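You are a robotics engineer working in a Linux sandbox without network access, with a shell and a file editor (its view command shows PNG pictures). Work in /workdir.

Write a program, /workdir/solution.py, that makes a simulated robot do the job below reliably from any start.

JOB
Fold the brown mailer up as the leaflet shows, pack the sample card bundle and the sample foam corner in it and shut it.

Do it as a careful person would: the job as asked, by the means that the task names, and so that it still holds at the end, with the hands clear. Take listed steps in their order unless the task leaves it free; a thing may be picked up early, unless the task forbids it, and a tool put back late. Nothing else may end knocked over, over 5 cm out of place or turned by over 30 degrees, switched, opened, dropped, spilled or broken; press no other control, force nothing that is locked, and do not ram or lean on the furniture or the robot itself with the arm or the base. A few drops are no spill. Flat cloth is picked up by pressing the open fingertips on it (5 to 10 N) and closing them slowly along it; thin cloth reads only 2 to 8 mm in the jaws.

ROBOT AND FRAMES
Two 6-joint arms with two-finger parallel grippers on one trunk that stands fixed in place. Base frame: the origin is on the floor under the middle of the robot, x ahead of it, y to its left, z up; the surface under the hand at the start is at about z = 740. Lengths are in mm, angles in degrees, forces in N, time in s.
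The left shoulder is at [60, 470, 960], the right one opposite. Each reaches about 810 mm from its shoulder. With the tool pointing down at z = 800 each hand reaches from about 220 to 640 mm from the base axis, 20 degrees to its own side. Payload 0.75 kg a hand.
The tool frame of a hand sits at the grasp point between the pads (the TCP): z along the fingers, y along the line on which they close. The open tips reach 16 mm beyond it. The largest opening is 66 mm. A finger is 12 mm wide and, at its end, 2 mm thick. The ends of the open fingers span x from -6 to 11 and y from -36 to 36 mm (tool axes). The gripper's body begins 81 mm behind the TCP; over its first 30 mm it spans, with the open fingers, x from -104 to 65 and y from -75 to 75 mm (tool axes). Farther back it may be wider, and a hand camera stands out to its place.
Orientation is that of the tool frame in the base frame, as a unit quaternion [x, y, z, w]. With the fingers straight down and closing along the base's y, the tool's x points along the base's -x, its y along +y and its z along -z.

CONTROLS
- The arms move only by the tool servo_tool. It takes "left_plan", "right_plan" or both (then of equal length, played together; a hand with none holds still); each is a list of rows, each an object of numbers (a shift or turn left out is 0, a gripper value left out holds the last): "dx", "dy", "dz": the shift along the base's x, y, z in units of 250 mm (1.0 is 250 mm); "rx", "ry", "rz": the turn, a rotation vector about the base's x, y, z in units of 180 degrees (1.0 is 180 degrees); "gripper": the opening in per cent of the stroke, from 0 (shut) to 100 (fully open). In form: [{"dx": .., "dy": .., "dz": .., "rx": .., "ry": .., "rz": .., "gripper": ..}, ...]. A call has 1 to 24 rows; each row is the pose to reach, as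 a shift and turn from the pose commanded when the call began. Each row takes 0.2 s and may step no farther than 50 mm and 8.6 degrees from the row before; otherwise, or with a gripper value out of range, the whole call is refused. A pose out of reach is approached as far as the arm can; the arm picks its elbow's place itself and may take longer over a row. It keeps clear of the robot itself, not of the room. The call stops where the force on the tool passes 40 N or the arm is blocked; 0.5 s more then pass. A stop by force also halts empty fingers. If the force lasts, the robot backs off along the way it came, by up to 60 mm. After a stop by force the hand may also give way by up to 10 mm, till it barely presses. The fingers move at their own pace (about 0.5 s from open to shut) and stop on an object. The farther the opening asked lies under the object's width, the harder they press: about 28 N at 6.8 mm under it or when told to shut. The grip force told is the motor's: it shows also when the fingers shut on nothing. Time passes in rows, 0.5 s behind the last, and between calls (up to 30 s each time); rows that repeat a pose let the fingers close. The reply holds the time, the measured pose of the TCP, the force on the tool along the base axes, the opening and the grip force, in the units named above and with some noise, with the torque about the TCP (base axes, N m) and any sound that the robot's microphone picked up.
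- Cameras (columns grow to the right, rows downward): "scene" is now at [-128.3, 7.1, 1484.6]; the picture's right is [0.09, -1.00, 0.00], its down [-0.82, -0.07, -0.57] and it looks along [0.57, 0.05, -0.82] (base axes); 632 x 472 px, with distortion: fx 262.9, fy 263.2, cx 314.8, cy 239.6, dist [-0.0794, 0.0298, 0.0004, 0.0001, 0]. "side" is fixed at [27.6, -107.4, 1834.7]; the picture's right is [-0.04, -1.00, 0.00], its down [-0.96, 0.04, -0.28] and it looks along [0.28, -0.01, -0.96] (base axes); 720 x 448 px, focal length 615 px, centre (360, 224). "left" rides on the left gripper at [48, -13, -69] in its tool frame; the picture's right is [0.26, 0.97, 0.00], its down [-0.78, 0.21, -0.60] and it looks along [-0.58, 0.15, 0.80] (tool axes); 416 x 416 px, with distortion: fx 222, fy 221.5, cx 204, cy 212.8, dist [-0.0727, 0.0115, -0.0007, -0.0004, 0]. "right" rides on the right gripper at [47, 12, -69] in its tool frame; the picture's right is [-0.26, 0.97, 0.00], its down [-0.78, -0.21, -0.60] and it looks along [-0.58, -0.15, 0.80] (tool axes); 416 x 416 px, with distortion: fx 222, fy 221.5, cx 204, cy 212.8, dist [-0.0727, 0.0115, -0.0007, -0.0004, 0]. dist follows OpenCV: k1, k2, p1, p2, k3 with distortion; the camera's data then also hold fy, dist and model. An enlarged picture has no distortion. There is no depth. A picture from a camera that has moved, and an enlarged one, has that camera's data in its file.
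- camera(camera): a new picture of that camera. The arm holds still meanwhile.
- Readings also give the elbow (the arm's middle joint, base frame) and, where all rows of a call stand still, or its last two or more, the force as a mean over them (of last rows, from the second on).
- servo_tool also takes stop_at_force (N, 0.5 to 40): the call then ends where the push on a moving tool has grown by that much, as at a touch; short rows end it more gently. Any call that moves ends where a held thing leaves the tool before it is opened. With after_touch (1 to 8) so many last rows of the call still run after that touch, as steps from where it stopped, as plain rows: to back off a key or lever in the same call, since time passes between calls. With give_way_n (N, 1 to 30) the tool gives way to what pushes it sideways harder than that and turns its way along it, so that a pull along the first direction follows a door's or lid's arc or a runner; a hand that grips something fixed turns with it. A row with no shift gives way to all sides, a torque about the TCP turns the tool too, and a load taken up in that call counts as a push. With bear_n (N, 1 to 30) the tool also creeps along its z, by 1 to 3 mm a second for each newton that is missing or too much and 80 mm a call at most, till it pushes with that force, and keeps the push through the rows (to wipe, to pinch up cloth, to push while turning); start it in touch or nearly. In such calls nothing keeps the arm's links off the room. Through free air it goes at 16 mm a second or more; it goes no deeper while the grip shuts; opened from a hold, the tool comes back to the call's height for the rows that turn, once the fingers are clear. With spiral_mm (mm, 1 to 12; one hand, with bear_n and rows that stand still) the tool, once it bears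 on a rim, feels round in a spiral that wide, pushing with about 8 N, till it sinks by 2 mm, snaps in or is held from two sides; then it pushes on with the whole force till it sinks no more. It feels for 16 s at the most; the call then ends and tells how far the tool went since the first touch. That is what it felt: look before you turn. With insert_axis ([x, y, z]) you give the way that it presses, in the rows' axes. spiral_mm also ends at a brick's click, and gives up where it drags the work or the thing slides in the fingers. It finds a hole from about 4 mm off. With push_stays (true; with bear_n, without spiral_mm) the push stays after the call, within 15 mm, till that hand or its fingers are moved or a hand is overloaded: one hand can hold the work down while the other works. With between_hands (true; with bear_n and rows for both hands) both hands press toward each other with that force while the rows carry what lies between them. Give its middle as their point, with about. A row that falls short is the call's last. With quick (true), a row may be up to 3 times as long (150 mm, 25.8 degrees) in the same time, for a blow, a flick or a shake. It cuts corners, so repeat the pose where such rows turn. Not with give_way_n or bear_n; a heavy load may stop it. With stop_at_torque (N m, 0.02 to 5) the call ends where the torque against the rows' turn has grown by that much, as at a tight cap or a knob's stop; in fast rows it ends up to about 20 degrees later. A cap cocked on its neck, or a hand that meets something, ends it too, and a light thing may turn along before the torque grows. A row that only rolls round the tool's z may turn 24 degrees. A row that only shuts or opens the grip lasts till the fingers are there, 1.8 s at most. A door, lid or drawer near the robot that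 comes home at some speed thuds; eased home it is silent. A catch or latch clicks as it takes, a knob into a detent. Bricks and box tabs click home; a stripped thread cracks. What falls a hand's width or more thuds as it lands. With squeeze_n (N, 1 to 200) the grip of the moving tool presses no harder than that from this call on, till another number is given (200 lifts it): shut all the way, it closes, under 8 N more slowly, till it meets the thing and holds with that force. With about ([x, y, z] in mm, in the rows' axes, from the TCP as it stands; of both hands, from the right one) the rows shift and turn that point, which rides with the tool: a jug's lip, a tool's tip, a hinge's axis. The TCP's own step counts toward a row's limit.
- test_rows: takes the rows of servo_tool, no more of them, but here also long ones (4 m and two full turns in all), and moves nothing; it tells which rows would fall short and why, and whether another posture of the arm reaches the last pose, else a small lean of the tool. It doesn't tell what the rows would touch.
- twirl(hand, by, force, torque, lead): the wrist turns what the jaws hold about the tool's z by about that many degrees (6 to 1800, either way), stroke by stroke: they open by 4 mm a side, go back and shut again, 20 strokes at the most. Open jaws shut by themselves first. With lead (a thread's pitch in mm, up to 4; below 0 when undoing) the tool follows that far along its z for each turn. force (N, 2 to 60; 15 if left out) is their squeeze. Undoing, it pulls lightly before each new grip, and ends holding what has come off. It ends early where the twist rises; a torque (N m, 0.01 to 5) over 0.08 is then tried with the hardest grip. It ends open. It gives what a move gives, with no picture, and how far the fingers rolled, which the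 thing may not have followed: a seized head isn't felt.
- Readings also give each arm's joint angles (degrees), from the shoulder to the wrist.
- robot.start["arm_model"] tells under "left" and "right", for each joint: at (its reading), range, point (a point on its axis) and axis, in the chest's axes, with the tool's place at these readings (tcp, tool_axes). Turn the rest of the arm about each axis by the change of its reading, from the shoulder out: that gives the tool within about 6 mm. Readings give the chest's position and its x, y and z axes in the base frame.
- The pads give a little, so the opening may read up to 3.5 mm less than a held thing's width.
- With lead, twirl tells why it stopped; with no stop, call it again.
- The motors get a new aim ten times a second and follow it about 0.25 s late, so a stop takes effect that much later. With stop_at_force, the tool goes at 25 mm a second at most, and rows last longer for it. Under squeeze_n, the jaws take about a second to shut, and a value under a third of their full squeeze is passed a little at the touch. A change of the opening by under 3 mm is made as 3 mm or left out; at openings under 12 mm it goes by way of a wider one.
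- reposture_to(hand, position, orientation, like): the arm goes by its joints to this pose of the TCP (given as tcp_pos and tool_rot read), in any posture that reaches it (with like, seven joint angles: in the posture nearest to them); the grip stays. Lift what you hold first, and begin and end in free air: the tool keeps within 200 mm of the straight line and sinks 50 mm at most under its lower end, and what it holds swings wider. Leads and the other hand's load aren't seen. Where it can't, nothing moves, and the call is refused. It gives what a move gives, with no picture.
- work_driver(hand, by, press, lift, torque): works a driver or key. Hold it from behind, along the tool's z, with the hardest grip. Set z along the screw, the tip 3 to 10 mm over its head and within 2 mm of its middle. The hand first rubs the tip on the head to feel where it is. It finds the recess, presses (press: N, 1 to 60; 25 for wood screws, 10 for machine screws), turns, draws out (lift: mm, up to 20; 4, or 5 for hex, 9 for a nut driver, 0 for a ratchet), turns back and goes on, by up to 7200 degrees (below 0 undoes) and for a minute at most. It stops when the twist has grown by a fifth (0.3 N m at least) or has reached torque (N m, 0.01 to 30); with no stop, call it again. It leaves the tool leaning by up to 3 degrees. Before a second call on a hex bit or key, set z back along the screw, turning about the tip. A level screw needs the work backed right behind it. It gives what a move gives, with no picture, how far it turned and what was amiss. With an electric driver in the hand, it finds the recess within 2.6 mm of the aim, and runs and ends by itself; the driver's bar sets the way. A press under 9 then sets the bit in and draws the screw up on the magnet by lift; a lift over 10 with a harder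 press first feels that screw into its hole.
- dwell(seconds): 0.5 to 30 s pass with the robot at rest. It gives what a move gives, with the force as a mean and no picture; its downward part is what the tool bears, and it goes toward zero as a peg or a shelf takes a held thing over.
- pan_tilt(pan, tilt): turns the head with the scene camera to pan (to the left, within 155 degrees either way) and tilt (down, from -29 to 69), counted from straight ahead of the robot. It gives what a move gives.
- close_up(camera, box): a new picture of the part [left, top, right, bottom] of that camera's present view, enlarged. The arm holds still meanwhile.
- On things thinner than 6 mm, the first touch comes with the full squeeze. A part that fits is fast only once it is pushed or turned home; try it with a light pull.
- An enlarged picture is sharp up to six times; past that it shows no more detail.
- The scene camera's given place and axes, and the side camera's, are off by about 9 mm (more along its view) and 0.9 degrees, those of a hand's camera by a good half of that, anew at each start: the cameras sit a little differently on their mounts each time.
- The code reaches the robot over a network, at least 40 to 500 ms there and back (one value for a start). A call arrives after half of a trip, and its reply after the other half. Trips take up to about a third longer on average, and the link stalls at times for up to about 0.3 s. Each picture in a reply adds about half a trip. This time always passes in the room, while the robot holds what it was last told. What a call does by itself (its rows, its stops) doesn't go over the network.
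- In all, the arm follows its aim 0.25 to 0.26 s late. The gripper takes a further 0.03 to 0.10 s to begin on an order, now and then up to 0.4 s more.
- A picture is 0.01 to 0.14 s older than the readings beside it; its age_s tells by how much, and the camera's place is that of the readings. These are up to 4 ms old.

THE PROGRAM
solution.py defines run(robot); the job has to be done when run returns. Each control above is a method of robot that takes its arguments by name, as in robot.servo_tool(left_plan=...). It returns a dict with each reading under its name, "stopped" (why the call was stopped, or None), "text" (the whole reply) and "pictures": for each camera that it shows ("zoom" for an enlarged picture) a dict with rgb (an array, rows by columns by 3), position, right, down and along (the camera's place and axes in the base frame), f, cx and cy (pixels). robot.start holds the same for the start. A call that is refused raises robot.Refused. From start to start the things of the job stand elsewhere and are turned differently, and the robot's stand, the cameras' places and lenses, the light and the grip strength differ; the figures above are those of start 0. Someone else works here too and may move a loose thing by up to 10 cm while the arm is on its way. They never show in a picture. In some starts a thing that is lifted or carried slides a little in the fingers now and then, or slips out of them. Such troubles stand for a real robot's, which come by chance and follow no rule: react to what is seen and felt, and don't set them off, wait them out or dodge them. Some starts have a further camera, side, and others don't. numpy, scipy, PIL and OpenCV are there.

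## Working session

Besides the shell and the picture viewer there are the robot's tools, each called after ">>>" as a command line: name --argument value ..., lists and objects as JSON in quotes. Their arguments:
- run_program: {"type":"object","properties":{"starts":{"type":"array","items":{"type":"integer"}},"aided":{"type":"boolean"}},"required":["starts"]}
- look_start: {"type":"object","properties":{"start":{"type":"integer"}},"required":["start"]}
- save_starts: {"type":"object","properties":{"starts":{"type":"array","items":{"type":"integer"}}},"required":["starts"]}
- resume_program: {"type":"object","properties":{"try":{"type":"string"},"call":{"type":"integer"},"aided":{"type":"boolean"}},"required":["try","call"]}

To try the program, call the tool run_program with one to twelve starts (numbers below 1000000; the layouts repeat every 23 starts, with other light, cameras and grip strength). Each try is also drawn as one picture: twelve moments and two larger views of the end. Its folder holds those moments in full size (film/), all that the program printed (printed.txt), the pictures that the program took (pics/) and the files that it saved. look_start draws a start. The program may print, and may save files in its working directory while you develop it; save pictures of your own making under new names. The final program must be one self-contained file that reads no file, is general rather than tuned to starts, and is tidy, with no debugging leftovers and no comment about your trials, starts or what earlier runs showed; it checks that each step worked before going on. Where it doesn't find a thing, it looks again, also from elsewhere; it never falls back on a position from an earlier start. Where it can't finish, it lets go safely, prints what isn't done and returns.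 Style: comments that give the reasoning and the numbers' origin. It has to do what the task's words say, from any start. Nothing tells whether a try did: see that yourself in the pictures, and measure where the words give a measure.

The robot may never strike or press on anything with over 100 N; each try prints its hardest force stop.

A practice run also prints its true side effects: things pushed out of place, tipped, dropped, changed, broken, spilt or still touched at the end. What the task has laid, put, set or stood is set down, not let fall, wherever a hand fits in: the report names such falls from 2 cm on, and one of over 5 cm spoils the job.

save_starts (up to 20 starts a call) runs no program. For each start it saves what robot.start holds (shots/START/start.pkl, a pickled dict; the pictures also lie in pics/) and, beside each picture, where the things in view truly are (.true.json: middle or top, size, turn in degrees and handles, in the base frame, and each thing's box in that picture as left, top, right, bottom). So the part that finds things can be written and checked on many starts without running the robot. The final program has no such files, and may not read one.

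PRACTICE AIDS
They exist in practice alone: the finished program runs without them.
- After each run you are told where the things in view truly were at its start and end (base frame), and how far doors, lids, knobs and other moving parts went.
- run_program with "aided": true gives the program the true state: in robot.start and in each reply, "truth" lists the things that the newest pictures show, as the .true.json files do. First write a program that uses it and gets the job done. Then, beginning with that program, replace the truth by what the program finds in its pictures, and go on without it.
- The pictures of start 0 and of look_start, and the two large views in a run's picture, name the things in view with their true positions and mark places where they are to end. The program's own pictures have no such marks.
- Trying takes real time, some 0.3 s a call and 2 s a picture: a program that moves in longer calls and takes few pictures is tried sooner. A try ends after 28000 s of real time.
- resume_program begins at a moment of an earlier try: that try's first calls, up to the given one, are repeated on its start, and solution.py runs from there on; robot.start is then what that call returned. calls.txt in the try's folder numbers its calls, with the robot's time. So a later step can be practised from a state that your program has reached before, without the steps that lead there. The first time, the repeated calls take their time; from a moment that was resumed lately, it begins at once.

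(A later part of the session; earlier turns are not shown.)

```bash
cd /workdir; ls -l --time-style=full-iso runs/109_*/notes.txt runs/109_*/ck_cal.pkl | cut -c30-; cat > dev/n.sh <<'EOF'
#!/bin/bash
# notes of the last run, or of run $1 (e.g. 109_start3); $2 = width
d=$(ls -d /workdir/runs/${1:-}* | tail -1); [ -d /workdir/runs/$1 -a -n "$1" ] && d=/workdir/runs/$1
sed 's/ (the readings are from after the stop)//; s/; the commanded pose is now the measured one//' $d/notes.txt | cut -c1-${2:-175}
EOF
dev/n.sh 109_start3 | sed -n '/CK back/,$p'; echo; dev/n.sh 109_start4 | grep -v landed
```

```text
9 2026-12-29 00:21:04.834877410 +0000 runs/109_start17/ck_cal.pkl
2 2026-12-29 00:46:11.962913962 +0000 runs/109_start17/notes.txt
5 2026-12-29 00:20:45.866858185 +0000 runs/109_start3/ck_cal.pkl
3 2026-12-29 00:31:38.214882027 +0000 runs/109_start3/notes.txt
0 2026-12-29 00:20:45.010858153 +0000 runs/109_start4/ck_cal.pkl
3 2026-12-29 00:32:34.126884071 +0000 runs/109_start4/notes.txt
7 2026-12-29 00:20:48.543173841 +0000 runs/109_start9/ck_cal.pkl
0 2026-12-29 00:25:23.786868342 +0000 runs/109_start9/notes.txt
CK back 182
    drag (-30, 15, 5) (195, 0, 5)
#192 look 397 14 -83 (-5 +0 +0 t0)  
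    drag (-125, -15, 5) (195, 0, 5)
#202 look 395 5 -87 (-5 +1 -0 t0)  
    landed [ 0.2 -1.1 -0.2] -2.17 [-1.16, -0.02, -0.12] [-3.   1.7 33.3]
    bitten 64.4 12.2 [-0.3  0.6 24. ]
    tilted 60.8 12.7 [-2.3  0.4 21. ]
#218 look 396 4 -87 (-4 +0 -0 t0) li=24/24 
    landed [-0.5 -0.6 -1. ] -1.78 [0.74, 0.07, 0.08] [ 1.4 -0.4 22.8]
    bitten 64.8 11.3 [ 0.   0.3 25. ]
    tilted 60.4 13.7 [-2.8 -3.2 20. ]
#232 look 396 5 -87 (-5 +1 -0 t0) ri=25/25 
STOP 243 stopped in row 6 (left hand): the force on the tool passed its limit at 40 N
  shut 4 l[-48,-64,4] w13 F[4,4,-1] r[74,22,7] w0 F[-3,3,26] | back=51 front=73 [399,4,-86,0] 
  130 l[-35,-39,35] w0 F[-1,-5,2] r[75,21,6] w0 F[-2,2,26] | back=51 front=126 [399,4,-86,0] 
  152 l[-35,-27,23] w0 F[-4,-14,29] r[75,22,6] w0 F[-4,3,24] | back=51 front=151 lfe=-41 rfe=-41 [399,4,-86,0] 
#262 look 394 4 -87 (-4 +1 +0 t0) front=87/nan 
CK front 262
  112 l[-61,-19,7] w34 F[-3,-2,1] r[66,7,6] w0 F[-2,2,24] | back=51 lfe=112 rfe=-34 [399,4,-87,0] 
  80 l[-97,-47,33] w45 F[-3,-1,0] r[66,7,6] w0 F[-3,3,24] | back=51 front=80 lfe=94 [399,4,-87,0] 
  130 l[-70,-45,33] w29 F[-5,0,0] r[66,7,6] w0 F[-2,1,25] | back=51 lfe=136 [399,4,-87,0] 
  pinched l[-58,-53,33] w11 F[-2,-1,0] r[66,7,6] w0 F[-1,3,25] | back=51 lfe=167 [399,4,-87,0] 
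   front after ear 81.1 back=51 front=81 lfe=91 li=24 rfe=-34 ri=25
#289 look 393 3 -87 (-5 +0 +0 t0) lfe=90/91 
  112 l[-74,31,7] w0 F[1,1,25] r[62,-19,9] w34 F[3,-3,0] | back=51 front=81 rfe=114 [399,2,-87,0] 
  80 l[-75,32,7] w0 F[2,2,25] r[100,-44,34] w42 F[11,-4,7] | back=51 front=79 rfe=91 [399,2,-87,0] 
  130 l[-86,39,6] w0 F[-9,0,32] r[79,-46,31] w30 F[23,-12,9] | back=51 front=92 rfe=96 [399,18,-94,0] 
  pinched l[-88,42,7] w0 F[-9,0,32] r[75,-50,31] w12 F[25,-12,11] | back=51 front=92 rfe=99 [403,21,-93,0] 
   front after ear 82.1 back=51 front=82 lfe=91 li=24 lw=19 rfe=58 ri=25
FAILED front 82

CK cal 50
    park card bundle 10 [450. 440.   0.] 0.28
    pick card bundle [ 1. -1.  0.] 0.0 0.74
    gripped 49.3 [-165.1  287.8    3.5]
    down 49.3 [-300.2  150.1    4.4]
    park foam corner 8 [ 330. -320.    0.] -0.3
    pick foam corner [-5.  0.  0.] 0.0 0.72
    gripped 21.8 [354.6 -99.    3.1]
    down 16.3 [427.3 -84.3   4. ]
#91 look 356 117 -79 (+2 +1 -0 t0)  
CK space 91
    drag (-125, 35, 5) (195, 0, 5)
#101 look 342 119 -69 (+2 +1 +0 t0)  
    bitten 63.2 12.2 [ 0.7 -2.1 27.8]
    tilted 59.5 12.1 [ 0.3  1.3 17.5]
#118 look 340 124 -68 (+2 +1 +1 t0) front=15/18 
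    bitten 59.5 11.9 [ 1.  -1.  25.5]
    tilted 54.4 10.6 [-0.9  3.9 19.8]
#137 look 337 126 -68 (+2 +1 +1 t0) front=35/36 
    drag (-125, 35, 5) (195, 0, 5)
#147 look 342 110 -68 (+2 +1 +0 t0)  
    bitten 55.8 12.6 [-0.1 -1.7 22.8]
    tilted 50.3 12.7 [-3.8  2.1 18.5]
#166 look 343 109 -68 (+2 +1 +0 t0) lw=21/20 
  under l[-95,181,20] w40 F[-2,-2,1] r[76,-39,4] w0 F[-3,3,22] | lw=26 [341,107,-68,0] 
  hooked l[-86,122,117] w40 F[-1,3,-2] r[76,-40,4] w0 F[0,1,25] | back=44 lw=42 lid=8 [341,107,-69,1] 
  in l[-66,231,27] w0 F[-1,-3,0] r[77,-39,4] w0 F[-1,2,23] | back=16 [342,107,-69,0] 
  70 l[-52,89,71] w0 F[-2,6,1] r[78,-42,4] w0 F[3,-1,28] | back=48 lid=47 [334,105,-65,0] 
  over l[-1,26,38] w0 F[1,9,6] r[77,-43,4] w0 F[2,-1,26] | back=126 lid=-17 [332,106,-64,0]  c[-268, 221, 8] yaw37 t0 f[392, -176, 8] yaw-82 t0
#196 look 334 105 -64 (+3 +0 -0 t0) back=51/56 
CK back 196
    drag (-30, 15, 5) (195, 0, 5)
#206 look 395 11 -84 (+3 +0 -0 t0)  
    drag (-125, -15, 5) (195, 0, 5)
#216 look 394 6 -87 (+3 +1 +0 t0)  
    bitten 63.9 12.7 [-0.1 -2.1 23.7]
    tilted 60.9 10.3 [-1.3  2.1 19.2]
#231 look 394 6 -87 (+3 +1 +0 t0) li=24/25 
    bitten 50.0 3.3 [ 1.5  4.2 20.4]
#246 look 395 6 -87 (+3 +1 +0 t0) ri=-1/0 
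    bitten 54.1 2.6 [ 1.5  4.1 20. ]
    tilted 47.9 0.0 [-0.7  1.2 17.7]
#261 look 398 8 -88 (+3 +1 +0 t0) ri=-1/-0 
    bitten 63.9 12.8 [ 0.9 -0.2 25. ]
    tilted 60.9 12.9 [-2.5 -1.2 20.3]
#278 look 398 8 -88 (+3 +1 +0 t0) ri=24/25 
STOP 289 stopped in row 6 (left hand): the held thing left the tool
  shut 1 l[-50,-65,3] w12 F[-7,-5,19] r[75,21,7] w0 F[-3,2,26] | front=75 [393,7,-87,0] 
  130 l[-34,-29,36] w0 F[-2,-6,2] r[75,21,7] w0 F[-1,0,27] | front=134 [394,7,-87,0] 
  152 l[-34,-16,18] w0 F[-5,-15,24] r[75,21,7] w0 F[-1,2,25] | front=161 lfe=-78 rfe=-78 [395,7,-87,0] 
#309 look 398 7 -87 (+4 +1 +1 t0) front=85/nan 
CK front 309
  112 l[-60,-19,9] w34 F[-3,-3,0] r[65,6,6] w0 F[-1,1,26] | lfe=113 rfe=-38 [395,7,-88,0] 
  80 l[-96,-47,35] w42 F[-3,-1,1] r[65,6,7] w0 F[0,1,27] | front=81 lfe=95 rfe=-38 [395,6,-88,0] 
  130 l[-70,-46,34] w29 F[-4,-2,0] r[65,6,7] w0 F[0,1,27] | lfe=136 rfe=-38 [395,6,-88,0] 
  pinched l[-59,-51,32] w11 F[-4,-1,0] r[65,6,7] w0 F[-1,0,27] | front=94 lfe=168 rfe=-38 [395,6,-88,0] 
   front after ear 82.6 back=50 front=83 lfe=90 li=24 rfe=-38 ri=25
#336 look 397 6 -87 (+3 +1 +1 t0) lfe=94/90 
  112 l[-74,33,7] w0 F[2,4,25] r[60,-19,9] w34 F[3,-3,0] | rfe=113 [394,5,-88,0] 
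  80 l[-74,33,7] w0 F[2,3,26] r[99,-45,34] w42 F[10,-4,6] | front=81 rfe=90 [394,5,-88,0] 
STOP 357 stopped in row 2 (left hand): the force on the tool passed its limit at 40 N
  130 l[-85,40,7] w0 F[-5,3,31] r[67,-46,33] w28 F[2,4,-1] | front=92 lfe=89 rfe=97 [398,31,-95,0] 
  pinched l[-85,41,7] w0 F[-3,4,31] r[66,-53,34] w12 F[14,-7,7] | front=92 lfe=89 rfe=103 [399,31,-95,0] 
   front after ear 92.4 back=50 front=92 lfe=89 li=24 lw=21 rfe=57 ri=25
FAILED front 92
```

```bash
cd /workdir; dev/n.sh 109_start17 | sed -n '/CK back/,$p' | grep -v "landed\|raised"; echo; dev/n.sh 109_start9
```

```text
CK back 164
    drag (-30, 15, 5) (195, 0, 5)
#174 look 394 14 -84 (+3 -1 +0 t0)  
    drag (-125, -15, 5) (195, 0, 5)
#184 look 394 6 -87 (+3 -1 -0 t0)  
    bitten 63.1 10.8 [-1.1  0.7 26.2]
    tilted 61.0 11.5 [-1.1  0.5 21.5]
#198 look 395 6 -87 (+4 -1 -0 t0) li=22/24 
    bitten 65.4 10.3 [-0.9 -1.  27.7]
    tilted 60.6 11.5 [-0.7 -1.4 19.9]
#215 look 395 6 -87 (+3 -1 -0 t0) ri=23/24 
  shut 0 l[-46,-62,3] w12 F[-6,-5,18] r[75,24,8] w0 F[-3,4,24] | front=74 [392,8,-87,0] 
  130 l[-33,-29,37] w0 F[1,-5,2] r[75,23,8] w0 F[-1,2,25] | front=132 [392,8,-87,0] 
  152 l[-33,-16,23] w0 F[-2,-12,24] r[75,24,8] w0 F[-3,3,25] | front=161 lfe=-77 rfe=-77 [392,8,-87,0] 
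#241 look 396 7 -88 (+4 -0 +0 t0) front=86/nan 
CK front 241
  112 l[-61,-18,8] w34 F[-3,-2,0] r[64,5,8] w0 F[-3,1,27] | lfe=113 rfe=-38 [393,8,-88,0] 
  80 l[-98,-48,33] w42 F[-3,-2,1] r[64,5,8] w0 F[-2,2,25] | front=82 lfe=94 rfe=-38 [393,8,-88,0] 
  130 l[-69,-46,33] w29 F[-4,-1,1] r[64,5,8] w0 F[-2,3,27] | lfe=141 rfe=-38 [393,8,-88,0] 
  pinched l[-58,-53,34] w12 F[-3,-2,0] r[64,5,8] w0 F[-2,3,25] | lfe=168 rfe=-38 [393,8,-88,0] 
   front after ear 82.1 back=52 front=82 lfe=93 rfe=-38 ri=24
#268 look 394 6 -88 (+3 -0 +0 t0) lfe=94/93 
  112 l[-74,31,8] w0 F[-2,1,29] r[61,-19,8] w34 F[4,-3,1] | rfe=114 [391,6,-88,0] 
  80 l[-74,31,7] w0 F[0,1,28] r[97,-47,33] w42 F[2,-1,2] | front=81 rfe=95 [391,6,-88,0] 
  130 l[-74,31,7] w0 F[1,0,29] r[70,-45,34] w29 F[4,-2,0] | front=90 rfe=138 [391,6,-88,0] 
  pinched l[-74,31,7] w0 F[-2,2,29] r[58,-51,34] w12 F[2,-1,1] | front=90 [393,6,-87,0] 
   front after ear 81.8 back=52 front=82 lfe=93 li=23 lw=19 rfe=93
#295 look 395 6 -87 (+3 -1 -0 t0) rfe=94/93 
    drag (-125, -15, 5) (125, -15, 5)
#305 look 345 7 -93 (+3 -0 -1 t0)  
  50 l[-75,32,7] w0 F[1,1,28] r[120,40,30] w0 F[-1,3,-3] | back=60 rbe=56 [342,7,-92,0] 
  125 l[-75,32,7] w0 F[1,2,27] r[68,45,37] w0 F[2,-2,1] | rbe=135 [342,7,-92,0] 
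  150 l[-75,32,7] w0 F[1,1,28] r[56,54,28] w0 F[3,-2,2] | rbe=159 [342,7,-92,0] 
#326 look 345 7 -93 (+4 -1 -1 t0) rbe=84/85 
  50 l[-120,42,32] w0 F[0,2,-3] r[20,0,5] w0 F[-3,3,25] | back=60 front=82 lbe=54 [341,7,-92,0] 
  125 l[-66,44,36] w0 F[-2,-3,2] r[20,0,5] w0 F[-4,2,23] | front=82 lbe=133 [341,7,-92,0] 
  150 l[-55,54,28] w0 F[-2,-1,1] r[20,0,5] w0 F[-4,3,24] | front=82 lbe=158 [341,7,-92,0] 
#348 look 343 4 -92 (+3 -0 -0 t0) lbe=84/84 
CK ears 348
    drag (-125, -15, 5) (125, -15, 5)
#358 look 388 10 -91 (+3 -1 +0 t0)  
  under l[-11,0,5] w0 F[2,2,28] r[160,4,17] w40 F[4,-2,4] | front=82 ri=29 [385,11,-91,0] 
#380 look 386 12 -91 (+3 -1 +0 t0) ro=34/34 
#381 look 386 12 -91 (+3 -1 +0 t0) back=49/nan 
  gripped l[-91,45,38] w2 F[0,-1,2] | flap=0 front=82 lbe=90 [383,15,-91,0] 
  clamped l[-92,19,18] w2 F[-1,-3,28] | back=92 flap=0 front=82 lbe=89 lw=12 lid=-10 [382,14,-90,0] 
  roll 60 l[-91,20,18] w2 F[-2,-1,28] r[81,14,58] w44 F[3,-1,5] | back=92 lbe=89 lw=13 rbe=89 ri=103 ro=84 rt=10 [382,14,-90,0] 
  roll 89 l[-91,20,18] w2 F[-1,0,26] r[87,14,48] w14 F[-3,4,8] | back=92 lbe=89 lw=13 rbe=90 ri=131 ro=90 rt=29 [381,14,-90,0] 
  over l[95,-33,81] w0 F[-2,0,1] r[91,12,46] w8 F[-1,1,9] | back=91 flap=0 lw=15 rbe=90 ri=121 ro=90 rt=58 [381,13,-91,1]  c[-424, -21, 8] yaw-117 t0 f[316, -30, 8] yaw-55 t0
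  eased l[95,-33,73] w0.0 F[3,1,30] r[92,12,44] w9.1 F[-3,4,7] g8 | 90.3 79.7 100.6 foot u86.9 z0.5 b83 f83 [382,12,-92,0]
  pressed 29 l[95,-33,73] w0.0 F[6,3,34] r[92,12,43] w9.1 F[-4,4,7] g8 | 90.4 82.9 97.5 foot u86.9 z0.1 b87 f88 [382,12,-92,0]
  pressed 32 l[95,-33,73] w0.0 F[4,2,38] r[92,12,43] w9.1 F[-2,4,7] g9 | 90.4 83.2 97.2 foot u86.9 z0.1 b87 f88 [382,12,-92,0]
  eased 5 l[95,-33,72] w0.0 F[4,2,38] r[92,11,41] w9.4 F[-3,2,8] g7 | 90.4 83.3 97.1 foot u86.9 z0.1 b87 f88 [382,12,-92,0]
  eased 3 l[95,-33,73] w0.0 F[3,2,38] r[92,10,38] w9.5 F[-4,3,5] g4 | 90.4 83.4 97.0 foot u86.9 z0.0 b87 f88 [382,12,-92,0]
  opened l[95,-33,72] w0.0 F[1,1,40] r[87,12,48] w20.4 F[1,-1,0] g0 | 90.4 83.4 97.0 foot u86.9 z0.0 b87 f88 [382,12,-92,0]
#423 look 386 12 -92 (+4 -2 +0 t0) rw=1/-2 
#424 look 381 14 -93 (-1 +0 -1 t0) rw=88/-2 ~ rt=0/82 ro=34/90 ri=23/97
#427 look 386 13 -92 (+4 -1 +0 t0) rw=5/-2 ~ rt=39/82 ro=50/90 ri=71/97
#428 look 386 12 -92 (+4 -2 +0 t0) rw=5/-2 ~ rt=2/82 ro=50/90 ri=64/97
    misfits 1.87 125.46 47.18 44.82
#436 look 385 9 -92 (+4 -1 +0 t0)  
CK right 436
  under l[-158,1,17] w40 F[0,0,1] r[45,1,5] w0 F[-2,1,30] | li=30 lw=15 ri=86 [382,11,-92,0] 
  roll 60 l[-83,11,56] w44 F[-3,-1,2] r[44,2,6] w0 F[-2,1,31] | li=108 lo=81 lt=10 ri=86 [382,10,-92,0] 
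  roll 89 l[-87,12,47] w14 F[3,3,10] r[44,2,6] w0 F[-2,1,28] | lbe=90 li=134 lo=90 lt=27 ri=86 [382,10,-92,0] 
  over l[-92,10,43] w8 F[0,1,8] r[-99,-39,82] w0 F[2,-1,1] | flap=0 lbe=90 lfe=90 li=121 lo=90 lt=58 ri=86 [380,11,-92,1]  c[-427, -27, 8] yaw-116 t0 f[312, -24, 8] yaw-54 t0
HEARD 474 click, click
  eased l[-93,10,41] w9.0 F[1,4,5] r[-99,-39,73] w0.0 F[-1,-1,32] g9 | 90.1 82.2 98.2 foot u86.9 z0.2 b89 f89 [381,12,-91,0]
  opened l[-89,13,50] w20.0 F[1,1,-1] r[-99,-40,73] w0.0 F[-1,-2,34] g0 | 90.2 82.7 97.6 foot u86.8 z0.1 b89 f89 [381,12,-91,0]
#485 look 385 10 -91 (+4 -1 +0 t0) lw=19/18 
#486 look 385 10 -91 (+4 -1 +0 t0) lw=18/18 ~ lt=0/82 lo=0/90 li=22/98
#487 look 385 10 -91 (+4 -1 +0 t0) lw=18/18 ~ lt=39/82 lo=50/90 li=71/98
#488 look 385 9 -91 (+4 -2 +0 t0) lw=18/18 ~ lt=2/82 lo=50/90 li=64/98
    misfits 2.33 108.79 37.3 38.78
#496 look 383 13 -91 (+3 -1 -0 t0)  
CK left 496
    drag (-75, -24, 65) (75, -24, 65)
#506 look 342 9 -90 (+3 -1 +0 t0)  
#507 look 342 9 -90 (+3 -1 +0 t0)  
    load card bundle 7.24
    pick card bundle [-2. -2.  0.] 0.0 0.83
    gripped 49.3 [-424.5   29.8    2.4]
#518 look 342 9 -90 (+3 -1 +0 t0)  
  over l[-26,0,80] w49 F[-2,-1,0] | li=85 lt=95 ri=85 rt=95 [339,10,-90,0]  c[-27, -2, 86] yaw180 t1 f[312, 8, 8] yaw-56 t0
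    down 49.3 [-27.4   1.    5.7]
    inspected [53.  5.  0.] 91.99 0.33
#531 look 344 6 -90 (+4 -1 +0 t0)  
    inspected [49.   5.9  0. ] 94.94 0.36
#543 look 343 6 -90 (+3 -1 +0 t0)  
    inspected [48.   6.9  0. ] 96.44 0.33
#555 look 344 6 -90 (+4 -1 +0 t0)  
    inspected [47.  7.  0.] 91.95 0.34
#567 look 344 6 -90 (+4 -1 +0 t0)  
    inspected [47.  6.  0.] 96.44 0.33
#579 look 344 6 -90 (+4 -1 +0 t0)  
    inspected [47.   8.9  0. ] 96.44 0.35
#591 look 343 6 -90 (+3 -1 +0 t0)  
    inspected [48.  7.  0.] 91.94 0.35
FAILED the card bundle is not in the box

CK cal 50
    park card bundle 10 [530. 320.   0.] 0.28
    pick card bundle [ 0. -1.  0.] -1.5 0.9
    gripped 49.3 [-355.3 -123.8    2.4]
    down 49.3 [-316.5 -276.6    2.8]
#72 look 313 -39 -162 (+2 +1 +0 t0)  
CK space 72
    drag (-195, 0, 5) (55, 170, 5)
#82 look 335 11 -129 (+1 +0 +1 t0)  
    drag (-195, 0, 5) (60, 88, 5)
#92 look 347 55 -99 (+1 +0 +0 t0)  
    drag (-115, 85, 5) (125, 35, 5)
#102 look 343 81 -72 (+0 -1 +0 t0)  
    drag (-115, 85, 5) (195, 0, 5)
#112 look 338 75 -69 (+0 -0 +0 t0)  
    landed [ 4.   1.2 -0.3] -2.1 [0.55, -0.81, -0.06] [ 0.8 -1.8 27.5]
    bitten 62.6 10.3 [ 1.2 -1.6 26.7]
    tilted 59.5 12.0 [ 1.2  0.  19.4]
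#127 look 339 75 -68 (+1 -0 +1 t0) front=20/nan 
    landed [ 2.8  0.1 -1. ] -1.75 [0.41, -0.78, -0.01] [ 0.5 -1.  26.3]
    bitten 55.3 12.5 [ 0.8 -0.4 31.7]
    tilted 51.8 11.7 [ 0.5  1.9 20.1]
#143 look 339 75 -68 (+1 -0 +1 t0) front=34/nan 
    landed [ 1.1 -1.5 -1.3] -1.58 [-0.74, -0.42, -0.06] [-1.8  0.5 27. ]
    bitten 54.2 13.4 [ 1.4 -1.2 23.3]
FAILED the left arm does not reach [468. 222. 774.]
```

```bash
cd /workdir; wc -l src/*.py; cat src/h_fold.py
```

```text
    61 src/a_geom.py
    87 src/b_model.py
   192 src/c_vision.py
   262 src/d_arm.py
   189 src/e_find.py
   174 src/f_cell.py
   127 src/g_hands.py
   463 src/h_fold.py
   224 src/i_pack.py
   240 src/j_job.py
  2019 total
# ---------------------------------------------------------------- folding
def flank(hand):
    """The hand leaning so far outward that the finger's flank, not its end, bears on a double wall."""
    return aim([-1.3 * SIDE[hand], 0.1, -1], [0, -1, 0])


class Folder(Hands):
    def handles(self, goal):
        """For each hand a spot and an orientation to slide the mailer by: easy here and at the goal, and far apart."""
        folds, ends, options = self.mailer.folds, (self.mailer, goal), {}
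        for hand, s in SIDE.items():
            leaning = [aim([0.1, 0.45 * s, -1], camera) for camera in ([0, -s, 0], [-1, 0, 0])]
            choices = [((s * x, y, 5), R) for x, y, creases in (
                (30, 15, []), (70, 15, [f'{hand} front ear', f'{hand} back ear']), (125, -15, [f'{hand} outer']), (125, 35, [f'{hand} outer']),
                (195, 0, [f'{hand} outer', f'{hand} inner']), (115, 85, ['back']), (60, 88, ['back']), (55, 170, ['back']))
                if all(abs(folds[name]) < 8 for name in creases) for R in leaning]
            if folds[f'{hand} inner'] + folds[f'{hand} top'] > 160:
                choices = [((s * 75, -24, 65), self.mailer.axes @ flank(hand))]
            options[hand] = [(self.comfort(hand, [self.handle_way(m, *choice, -10) for m in ends], ends), choice) for choice in choices]

        def merit(pair):
            (left_margin, left), (right_margin, right) = pair
            apart = min((m.world(left[0]) - m.world(right[0]))[1] for m in ends)
            margins = np.array([left_margin, right_margin, (apart - 120) / 2])
            return (np.minimum(margins, 10) + 2 * np.minimum(margins, 0)).sum() + 0.04 * min(apart, 260)

        return [choice for _, choice in max(itertools.product(*options.values()), key=merit)]

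    def handle_way(self, mailer, spot, R, lift=0, push=(0, 0, 0)):
        """A hand on a double wall turns with the mailer; a fingertip on a flat panel need not."""
        if spot[2] > 5:
            R = yawed(mailer.yaw - self.mailer.yaw) @ R
        return Way(mailer.world(spot) + lift * UP - R @ TIP, R, 0, push)

    def drag(self, goal):
        """Slides the mailer toward a place with both hands, turning it by 40 degrees at most."""
        start = self.mailer
        goal = start.toward(goal, min(1, 40 / max(abs(wrap(goal.yaw - start.yaw)), 1)))
        handles = dict(zip(HANDS, self.handles(goal)))
        self.say('drag', *[h[0] for h in handles.values()])

        def at(hand, mailer, lift=0, push=(0, 0, 0)):
            return self.handle_way(mailer, *handles[hand], lift, push)

        self.swing(**{hand: at(hand, start, 105) for hand in HANDS})
        self.move({hand: [at(hand, start, 11)] for hand in HANDS})
        for hand in HANDS:
            self.press(hand, at(hand, start, 0, -13 * UP))
        along = {hand: at(hand, goal).p - at(hand, start).p for hand in HANDS}
        parts = np.linspace(0, 1, 2 + int(max(map(np.linalg.norm, along.values())) / 9))[1:]
        # The soft arms are led by the 3 N that the sliding takes.
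        push = {hand: 3 * way / max(np.linalg.norm(way), 15) - 13 * UP for hand, way in along.items()}
        self.move({hand: [at(hand, start.toward(goal, part), 0, push[hand]) for part in parts] for hand in HANDS}, free=False)
        for hand in HANDS:
            self.shift(hand, 15 * UP, step=6, free=False)
        self.move({hand: [at(hand, goal, 105)] for hand in HANDS})
        self.rest(*HANDS)
        self.mailer = goal
        self.look()

    def place(self, goal, within=12):
        """Slides the mailer until it is near a place; a pull that left it short is made so much longer the next time."""
        target = goal
        for _ in range(6):
            if self.mailer.off(goal) < within:
                return
            if self.mailer.off(goal) < 20 and self.mailer.off(target) < 20:
                target = Mailer(goal.x + (target.x - self.mailer.x) / 2, goal.y + (target.y - self.mailer.y) / 2, goal.yaw)
            self.drag(target)
        if self.mailer.off(goal) > 2 * within:
            raise Failed('the mailer could not be slid into place')

    def grip_at(self, crease, outward, camera):
        """Poses with one fingertip at a crease and the hand tilted away from the other finger."""
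        crease, outward = np.array([*crease, 4.0]), np.array([*outward, 0.0])

        def grip(tilt, opening, width=None, inset=0, lift=0, force=0):
            R = rot(np.cross(outward, UP), tilt) @ aim(-UP, camera)
            return self.way(crease - inset * outward + lift * UP, R, opening, finger(R, -outward, width or opening), -force * UP)

        return grip

    def land(self, hand, grip, inset, force, clear=0.8):
        """Stands the inner fingertip on its spot with the outer one just off the table; returns that tilt.

        The board is 3 mm thick, which is less than 3 degrees across the open hand, so the level is found by touch.
        """
        inward = self.mailer.axes.T @ (grip(0, OPEN, inset=1).p - grip(0, OPEN).p)
        spot = self.mailer.local(grip(0, OPEN, inset=inset).p + grip(0, OPEN).R @ TIP) + OPEN / 2 * inward

        def tips():
            R = self.arm[hand].pose()[1]
            return [self.where(hand, finger(R, self.mailer.axes @ inward * s, OPEN)) for s in (1, -1)]

        self.swing(**{hand: grip(-2, OPEN, inset=inset, lift=100)})
        self.settle(hand, grip(2, OPEN, inset=inset, lift=12))
        self.press(hand, grip(2, OPEN, inset=inset, force=14))
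        board = tips()[0]
        self.touch(hand, grip(-6, OPEN, inset=inset, force=9))
        wanted = np.degrees((tips()[1][2] - board[2]) / OPEN) + clear
        level, miss = wanted, (spot - board) @ inward
        for _ in range(3):
            self.arm[hand].trim = self.arm[hand].trim + self.mailer.axes @ inward * miss
            self.touch(hand, grip(level + 1, OPEN, inset=inset, lift=8))
            self.press(hand, grip(level, OPEN, inset=inset, force=force))
            inner, outer = tips()
            miss, tilt = (spot - inner) @ inward, np.degrees((outer[2] - inner[2]) / OPEN)
            self.say('landed', inner - spot, tilt, self.reply[hand + '_wrist_torque'], self.arm[hand].force)
            level += wanted - tilt
            if abs(miss) < 1.8:
                break
        return level

    def first_lift(self, hand, grip, span, tilt, force=21):
        """Bites a flat panel between its crease and its free edge, span mm away, and tilts it up.

        Only the friction of the inner fingertip holds against the squeeze, so that is limited to 0.6 of the push.
        """
        level, shut = self.land(hand, grip, 1, force), span - 14
        self.touch(hand, *[grip(level, shut, (OPEN + span) / 2, inset=1, force=force)] * 2, steady=True, squeeze_n=0.6 * force)
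        held = self.arm[hand].width
        self.say('bitten', held, self.reply[hand + '_grip_force'], self.arm[hand].force)
        if held > span - 11:
            self.touch(hand, grip(tilt, shut, held, force=0.75 * force), turn=6)
            self.say('tilted', self.arm[hand].width, self.reply[hand + '_grip_force'], self.arm[hand].force)
            # Leaning by over 40 degrees, a fingertip catches in the board and would carry it off.
            self.touch(hand, grip(25, shut, held, force=12), turn=6)
        self.shift(hand, 0 * UP, OPEN, free=False, squeeze_n=200)
        self.shift(hand, 10 * UP, free=False)
        self.go(hand, grip(25, OPEN, lift=110))

    def side_way(self, hand, u, z, lean, opening, outer=False, Y=-12, push=(0, 0, 0), lift=0):
        """A pose for a side wall: the inner (or outer) fingertip u mm out from the middle, the hand leaning outward."""
        s = SIDE[hand]
        R = aim([-s * np.tan(np.radians(lean)), 0.08, -1], [0, 1, 0])
        return self.way([s * u, Y, z], R, opening, finger(R, [s if outer else -s, 0, 0], opening), push)

    def raise_side(self, hand):
        def at(radius, angle, opening=OPEN):
            return self.side_way(hand, HALF_X + radius * np.cos(np.radians(angle)), radius * np.sin(np.radians(angle)), 44, opening, True, Y=0)

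        self.swing(**{hand: at(175, 31, 40)})
        self.go(hand, at(145, 8, 40))
        self.touch(hand, at(138, 2, 40), at(79, 3, 40), step=9)
        self.note('under')
        for part in ((at(70, 15, 40), at(58, 28, 46)), (at(52, 45, 60),), (at(52, 62), at(54, 76))):
            self.touch(hand, *part, step=6)
            self.note('raised')
        self.touch(hand, at(60, 50), at(110, 28), step=14)
        self.go(hand, at(175, 36), at(205, 46))

    def roll_side(self, hand):
        s = SIDE[hand]

        def at(u, z, lean, opening, force=0):
            R = aim([-s * np.tan(np.radians(lean)), 0.22, -1], [0, 1, 0])
            return self.way([s * u, 10, z], R, opening, finger(R, [-s, 0, 0], opening), -force * UP)

        if self.mailer.folds[f'{hand} top'] < 20:
            start = (200, 76, 1)
            over = ((160, 85, 3), (107, 92, 7), (90, 88, 10), (74, 81, 10), (63, 72, 10), (60, 60, 10))
        else:
            # A wall that has sprung back lies like a roof; the outer finger has to pass under its ridge.
            start = (125, 88, 35)
            over = ((90, 88, 35), (62, 85, 35), (60, 72, 25), (60, 60, 15))
        self.swing(**{hand: at(start[0], 170, start[2], OPEN)})
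        self.go(hand, at(*start, OPEN))
        self.touch(hand, *[at(*place, OPEN) for place in over], at(60, 58, 10, 44), step=5, turn=3)
        self.note('roll 60')
        self.touch(hand, at(61, 51, 8, 39), at(66, 46, 5, 33), at(74, 45, 2, 24), at(80, 46, 0, 17), at(86, 47, 0, 6, 2),
                   *[at(89, 47, 0, 0, 5)] * 3, step=5, turn=3)
        self.note('roll 89')

    def seat_side(self, hand):
        """While one hand squeezes the double wall, the other presses its ridge down until the tabs click.

        The jaws creep shut on three boards, 9 mm; if they stay wider, an ear is caught and pressing would only crush it.
        """
        s, other = SIDE[hand], OTHER[hand]
        for _ in range(6):
            if self.arm[hand].width > 9:
                self.wait(1)
        if self.arm[hand].width > 14:
            return
        middle = self.where(hand)
        lean, turn = np.radians([70, 35])
        fingers = [s * np.sin(lean) * np.cos(turn), np.sin(lean) * np.sin(turn), -np.cos(lean)]
        R = rot(fingers, 12 * s) @ aim(fingers, -UP)

        def at(back, lift, force=0):
            return self.way([middle[0] + 7 * s, middle[1] - 48, 75 + lift] - back * R[:, 2], R, 0, push=-force * UP)

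        self.reposture(other, at(120, 30).p, at(120, 30).R, -1)
        self.go(other, at(50, 10), at(0, 9), step=20)
        self.note('over')
        clicks, self.patience = self.clicks, self.patience + 2      # the tabs take nearly the robot's limit of 40 N
        self.press(other, at(0, 0, 8))
        self.touch(other, at(0, -1, 26))
        p, grip = self.arm[hand].pose(self.arm[hand].wanted)
        self.touch(hand, *[Way(p, grip, 0, -7 * UP)] * 3, squeeze_n=9)
        self.foot(hand, 'eased')
        for force in (29, 32, 35, 38):
            if self.clicks > clicks or self.arm[other].force[2] > 36 or not self.touch(other, at(0, -2, force)):
                break
            self.foot(hand, 'pressed %d' % force)
        for squeeze in (5, 3):
            if self.clicks == clicks:
                self.touch(hand, *[Way(p, grip, 0, -10 * UP)] * 3, squeeze_n=squeeze)
                self.foot(hand, 'eased %d' % squeeze)
        self.touch(hand, *[Way(p, grip, 20)] * 3, squeeze_n=200)
        self.foot(hand, 'opened')
        self.shift(other, 7 * UP, step=6, free=False)
        self.go(other, at(50, 6), at(120, 30))
        self.reposture(other, REST[other], DOWN)

    def hook_lid(self):
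        """One finger slides under the lifted wing and raises the lid far enough for the hand to get behind it."""
        def at(X, angle, lean=44, lift=0):
            # The tip keeps to the lower half of the gap under the wing; on the table it would jam.
            a, height = np.radians(angle), lift + 0.25 * min(self.mailer.folds['left wing'], 22) * (angle == 0) + 1.5 * (angle > 0)
            R = rot([1, 0, 0], 0.4 * angle) @ aim([np.tan(np.radians(lean)), 0, -1], [0, 1, 0])
            return self.way([X, HALF_Y + 122 * np.cos(a), height + 122 * np.sin(a)], R, 40, finger(R, [-1, 0, 0], 40))

        self.swing(left=at(-200, 0, lift=95))
        self.go('left', at(-160, 0, lift=10))
        self.touch('left', at(-150, 0), at(-108, 0), step=9)
        self.note('under')
        self.touch('left', at(-98, 8, 48), at(-92, 20, 55), at(-90, 35, 60), at(-90, 57, 60), step=9)
        self.note('hooked')
        self.touch('left', at(-92, 32, 60), at(-125, 12, 52), step=14)
        self.go('left', at(-190, 14, 52), at(-220, 14, 52, 70))

    def fold_back(self):
        def at(angle, radius, back, X=-56, force=0):
            a = np.radians(angle)
            return self.way([X, HALF_Y + radius * np.cos(a), 1.5 + radius * np.sin(a)], aim(-np.array(back), -UP), 0,
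                            push=force * np.array([0, -np.sin(a), np.cos(a)]))

        low, flat, steep = (-0.75, 0.38, 0.55), (-0.85, 0.45, 0.28), (-0.65, 0.55, 0.52)
        self.swing(left=at(29, 220, low, -150))
        self.go('left', at(8, 190, low, -115))
        self.touch('left', at(8.3, 177, low, -66), step=10)
        self.note('in')
        self.touch('left', at(20, 172, flat), at(33, 150, flat), at(45, 110, flat, force=1), at(58, 82, flat, force=1),
                   at(70, 68, flat, -50, 2), step=12)
        self.note('70')
        self.touch('left', at(85, 55, steep, -25, 3), at(100, 52, steep, -5, 4), at(114, 50, steep, 0, 6), at(128, 50, steep, 0, 10))
        self.note('over')
        self.touch('left', at(110, 51, steep, 0), at(85, 55, steep, -20), at(52, 60, steep), step=12)
        self.go('left', at(45, 150, steep, -200))

    def raise_front(self, hand):
        """Shuts the hand over the lifted wall, whose edge rides up the outer finger; True if it did."""
        grip = self.grip_at((SIDE[hand] * 48, -HALF_Y), (0, -1), [SIDE[hand], 0, 0])
        self.swing(**{hand: grip(-1, OPEN, inset=3, lift=110)})
        self.settle(hand, grip(-1, OPEN, inset=3, lift=45))
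        self.press(hand, grip(-1, OPEN, inset=3, force=10))
        self.touch(hand, *[grip(-1, w, inset=3, force=10) for w in (58, 50, 40, 30, 20, 12)])
        self.note('shut %.0f' % self.reply[hand + '_grip_force'])
        stood = self.arm[hand].width < 25
        if stood:
            self.touch(hand, grip(15, 12, inset=3, force=10))
        self.touch(hand, grip(0, 60, inset=6, lift=8), step=10)
        self.go(hand, grip(0, 60, inset=6, lift=100))
        return stood

    def overfold_front(self, hand):
        s = SIDE[hand]
        R = aim([-0.1 * s, 0.28, -1], [s, 0, 0])

        def at(angle, radius=50, force=0):
            a = np.radians(angle)
            return self.way([35 * s, -HALF_Y - radius * np.cos(a), 1.5 + radius * np.sin(a)], R, 0, push=force * np.array([0, np.sin(a), np.cos(a)]))

        self.swing(**{hand: at(60, 140)})
        self.go(hand, at(50, 100), at(29, 64))
        self.touch(hand, at(33, 54), at(45, 42, 1), at(70, 42, 1), at(100, 47, 3), at(130, force=5), step=8)
        self.note('130')
        self.touch(hand, at(143, force=13), at(154, force=24), step=3)
        self.note('152')
        self.touch(hand, at(140), at(110), at(80), at(60), step=14)
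        self.go(hand, at(70, 140))

    def sweep_front_ear(self, hand):
        """Leads the ear past a right angle with one finger's inner face, low down, or the wall would fold instead."""
        s = SIDE[hand]

        def at(angle, radius=40, z=10, opening=34):
            a, roll = np.radians([angle, np.clip(angle, -30, 90)])
            ahead = np.array([-s * np.sin(roll), np.cos(roll), 0])
            R = aim([0, np.interp(angle, [45, 95, 115], [0.14, 0, -0.15]), -1], [s * np.cos(roll), np.sin(roll), 0])
            return self.way([s * (90 + radius * np.cos(a)), radius * np.sin(a) - HALF_Y, z], R, opening, finger(R, -ahead, opening))

        self.swing(**{hand: at(-62, 42, 110, 50)})
        self.go(hand, at(-62, 42, 14, 50), step=20)
        self.touch(hand, *[at(a) for a in (-30, 0, 30, 60, 90, 112)], step=7, turn=7)
        self.note('112')
        self.touch(hand, at(90), at(65), at(42), step=12, turn=8)
        self.go(hand, at(42, 40, 85))

    def pinch_front_ear(self, hand):
        """One finger takes the ear on round while the other backs the wall, which would keep any outward bend."""
        s = SIDE[hand]
        R = aim([-0.2 * s, 0, -1], [s, 0, 0])

        def at(angle, radius, behind, z=34):
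            a = np.radians(angle)
            opening = radius * np.sin(a) + behind
            return self.way([s * (90 + radius * np.cos(a)), radius * np.sin(a) - HALF_Y, z], R, opening, finger(R, [0, 1, 0], opening))

        self.go(hand, at(10, 42, 16, 85), at(10, 42, 16), step=25)
        self.follow(hand, at(50, 34, 16), at(80, 32, 12))
        self.note('80')
        self.follow(hand, at(100, 32, 6), at(130, 32, 4))
        self.note('130')
        self.arm[hand].trim = self.arm[hand].trim / 2
        # 11 mm are the two boards and the wedge of a fold of 170 degrees, which springs back to a right angle.
        self.touch(hand, at(150, 33, 2), *[at(163, 34, 1)] * 3, step=7)
        self.note('pinched')
        self.arm[hand].trim = np.zeros(3)
        self.touch(hand, at(150, 33, 2), at(125, 32, 4), at(95, 32, 6), at(60, 36, 14), step=10)
        self.go(hand, at(55, 40, 14, 130))

    def fold_front_ear(self, hand):
        self.sweep_front_ear(hand)
        self.pinch_front_ear(hand)

    def fold_back_ear(self, hand):
        s = SIDE[hand]

        def at(angle, radius=42, up=18, lift=0):
            lean = np.interp(angle, [90, 160], [0, 1])
            R = aim([-s * (0.8 - 0.45 * lean), 0.12 * lean, -1], [s, 0, 0])
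            return self.way(self.mailer.but({f'{hand} back ear': angle}).on(f'{hand} back ear', s * (90 + radius), HALF_Y + up) + lift * UP, R, 0)

        def point(X, Y, z):
            return self.way([s * X, Y, z], aim([-s * 0.8, 0, -1], [s, 0, 0]), 0)

        self.swing(**{hand: point(230, 92, 110)})
        self.go(hand, point(175, 92, 14))
        self.touch(hand, point(134, 90, 10), step=10)
        self.touch(hand, *[at(a, 44, 12) for a in (0, 25, 50)])
        self.note('50')
        self.touch(hand, *[at(a) for a in (75, 100, 125)])
        self.note('125')
        self.touch(hand, at(150))
        self.note('150')
        self.touch(hand, at(115), at(90), at(60, 50), step=12, turn=8)
        self.go(hand, at(45, 75, lift=85))

    def clamp_ear(self, hand):
        """Grips a back ear and presses it down on the base: that stands the back wall upright and pins the mailer."""
        s, ear = SIDE[hand], f'{hand} back ear'
        now = self.mailer.folds['back']

        def at(wall, opening, lift=0, force=0):
            point = self.mailer.but({'back': wall, ear: 90}).on(ear, s * 123, HALF_Y + 22)
            R = aim([0, np.interp(wall, [55, 90], [0.05, 0.27]), -1], [0, 1, 0])
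            return self.way(point + lift * UP, R, opening, push=-force * UP)

        self.swing(**{hand: at(now, 50, 90)})
        self.go(hand, at(now, 50), step=20)
        self.touch(hand, at(now, 0), at(now, 0), at(now, 0), steady=True)
        self.note('gripped')
        self.touch(hand, *[at(wall, 0, force=force) for wall, force in zip(np.linspace(now, 92, 4)[1:], (4, 8, 20))])
        self.note('clamped')

    def hold_edge(self, hand, Y, force):
        """Bears on a double wall's outer edge with the flank lying flat, clear of the lid and its wings."""
        s = SIDE[hand]
        self.hold(hand, (s * 89, Y, 68), aim([-2.45 * s, 0, -1], [0, -1, 0]), force)

    def hold_wall(self, hand, Y, force):
        """Bears on a double wall with the finger's flank; its thin end would cut into the narrow top strip."""
        s = SIDE[hand]
        self.hold(hand, (s * 75, Y, 65), flank(hand), force)

    def wing_way(self, hand, angle, radius, opening, z=104, force=0):
        """The front fingertip on a circle round the wing's crease, which moves forward as the lid gives."""
        s, a = SIDE[hand], np.radians(angle)
        R = aim([-1.8 * s, 0, -1], [s, 0, 0])
        Y = HALF_Y - np.interp(angle, [0, 30, 60, 100], [0, 6, 6, 0]) - radius * np.sin(a)
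        return self.way([s * (82 + radius * np.cos(a)), Y, z], R, opening, finger(R, [0, -1, 0], opening), -force * UP)

    def pinch_wing(self, hand):
        """One finger sweeps the wing round while the other stays behind the lid; then they pinch the two flat."""
        def at(*place):
            return self.wing_way(hand, *place)

        self.swing(**{hand: at(-10, 130, 0, 200)})
        self.go(hand, at(-20, 75, 0, 130), at(-28, 42, 0))
        self.follow(hand, at(0, 38, 0), at(25, 38, 22), at(45, 38, 36), at(65, 38, 48), at(85, 38, 54), at(108, 38, 54), at(132, 38, 48))
        self.note('132')
        self.arm[hand].trim = self.arm[hand].trim / 2
        self.touch(hand, at(155, 37, 26), *[at(175, 37, 0)] * 3, step=9)
        self.shift(hand, 0 * UP, free=False)
        self.note('pinched')

    def release_wing(self, hand):
        def at(*place):
            return self.wing_way(hand, *place)

        self.arm[hand].trim = np.zeros(3)
        self.touch(hand, at(172, 37, 12), at(150, 40, 32), at(120, 48, 60), at(85, 56, 66), step=14)
        self.go(hand, at(30, 110, 66, 170))

    @staticmethod
    def lid_spot(hand, lid, flap, reach):
        """The place on the outside of the flap (reach > 0) or of the lid (reach < 0), counted from their crease."""
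        a, b = np.radians([lid, lid + flap * (reach > 0)])
        return np.array([SIDE[hand] * 15, HALF_Y - 109.5 * np.sin(a) - reach * np.sin(b) + 1.5 * np.cos(b),
                         64.4 + 109.5 * np.cos(a) + reach * np.cos(b) + 1.5 * np.sin(b)])

    def lid_way(self, hand, point, lean, opening, front=True, force=0):
        """The front (or back) fingertip at a point; high up the hand leans toward its shoulder to stay in reach."""
        s = SIDE[hand]
        R = aim([-s * np.interp(point[2], [90, 160], [0.2, 0.6]), np.tan(np.radians(lean)), -1], [s, 0, 0])
        return self.way(point, R, opening, finger(R, [0, -1 if front else 1, 0], opening), -force * UP)

    def fold_flap(self, hand):
        def at(flap, reach=42, lean=0):
            return self.lid_way(hand, self.lid_spot(hand, 3, flap, reach), lean, 0)

        self.swing(**{hand: at(0, 85)})
        self.go(hand, at(-20, 75), at(-28, 46), step=25)
        self.follow(hand, *[at(flap) for flap in (0, 25, 50, 75)])
        self.note('75')
        self.follow(hand, at(97, 40, 5), at(118, 40, 12))
        self.note('118')
        self.arm[hand].trim = np.zeros(3)
        self.touch(hand, at(90), at(60, 46), step=14)
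        self.go(hand, at(45, 90))

    def shut_lid(self, hand):
        """The front finger bends the flap and leads the lid down; the back finger then cradles the lid against it."""
        def spot(*place):
            return self.lid_spot(hand, *place)

        def at(*place):
            return self.lid_way(hand, *place)

        def cradle(lid, flap, reach, back):
            point = spot(lid, flap, reach)
            gap = spot(lid, flap, -back) - point
            return at(point, np.degrees(np.arctan2(gap[2], gap[1])), min(np.linalg.norm(gap), OPEN))

        lid, flap = self.mailer.folds['lid'], self.mailer.folds['flap']
        self.swing(**{hand: at(spot(lid, flap, 42) + 55 * UP, -5, 54)})
        self.go(hand, at(spot(lid, flap - 15, 48), -8, 54), step=25)
        self.follow(hand, at(spot(lid + 3, 85, 40), -10, 54), at(spot(lid + 2, 104, 40), -12, 49))
        self.note('0/104')
        self.follow(hand, cradle(lid + 4, 112, 39, 30), cradle(max(lid + 4, 22), 113, 38, 33))
        self.note('22/113')
        self.follow(hand, cradle(36, 115, 38, 40), cradle(50, 118, 38, 48))
        self.note('50/118')
        self.follow(hand, cradle(58, 118, 36, 48), cradle(67, 112, 28, 48))
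        self.note('67/112')
        self.touch(hand, at(spot(72, 0, -42), 0, OPEN, False, 2), at(spot(80, 0, -40), -5, OPEN, False, 4))
        self.note('80')
        self.touch(hand, at(spot(90, 0, -38), -5, OPEN, False, 12))
        self.note('90')
        self.touch(hand, at(spot(90, 0, -38) + 25 * UP, -5, OPEN, False))
        self.go(hand, at(spot(90, 0, -38) + 110 * UP, -5, OPEN, False))
```

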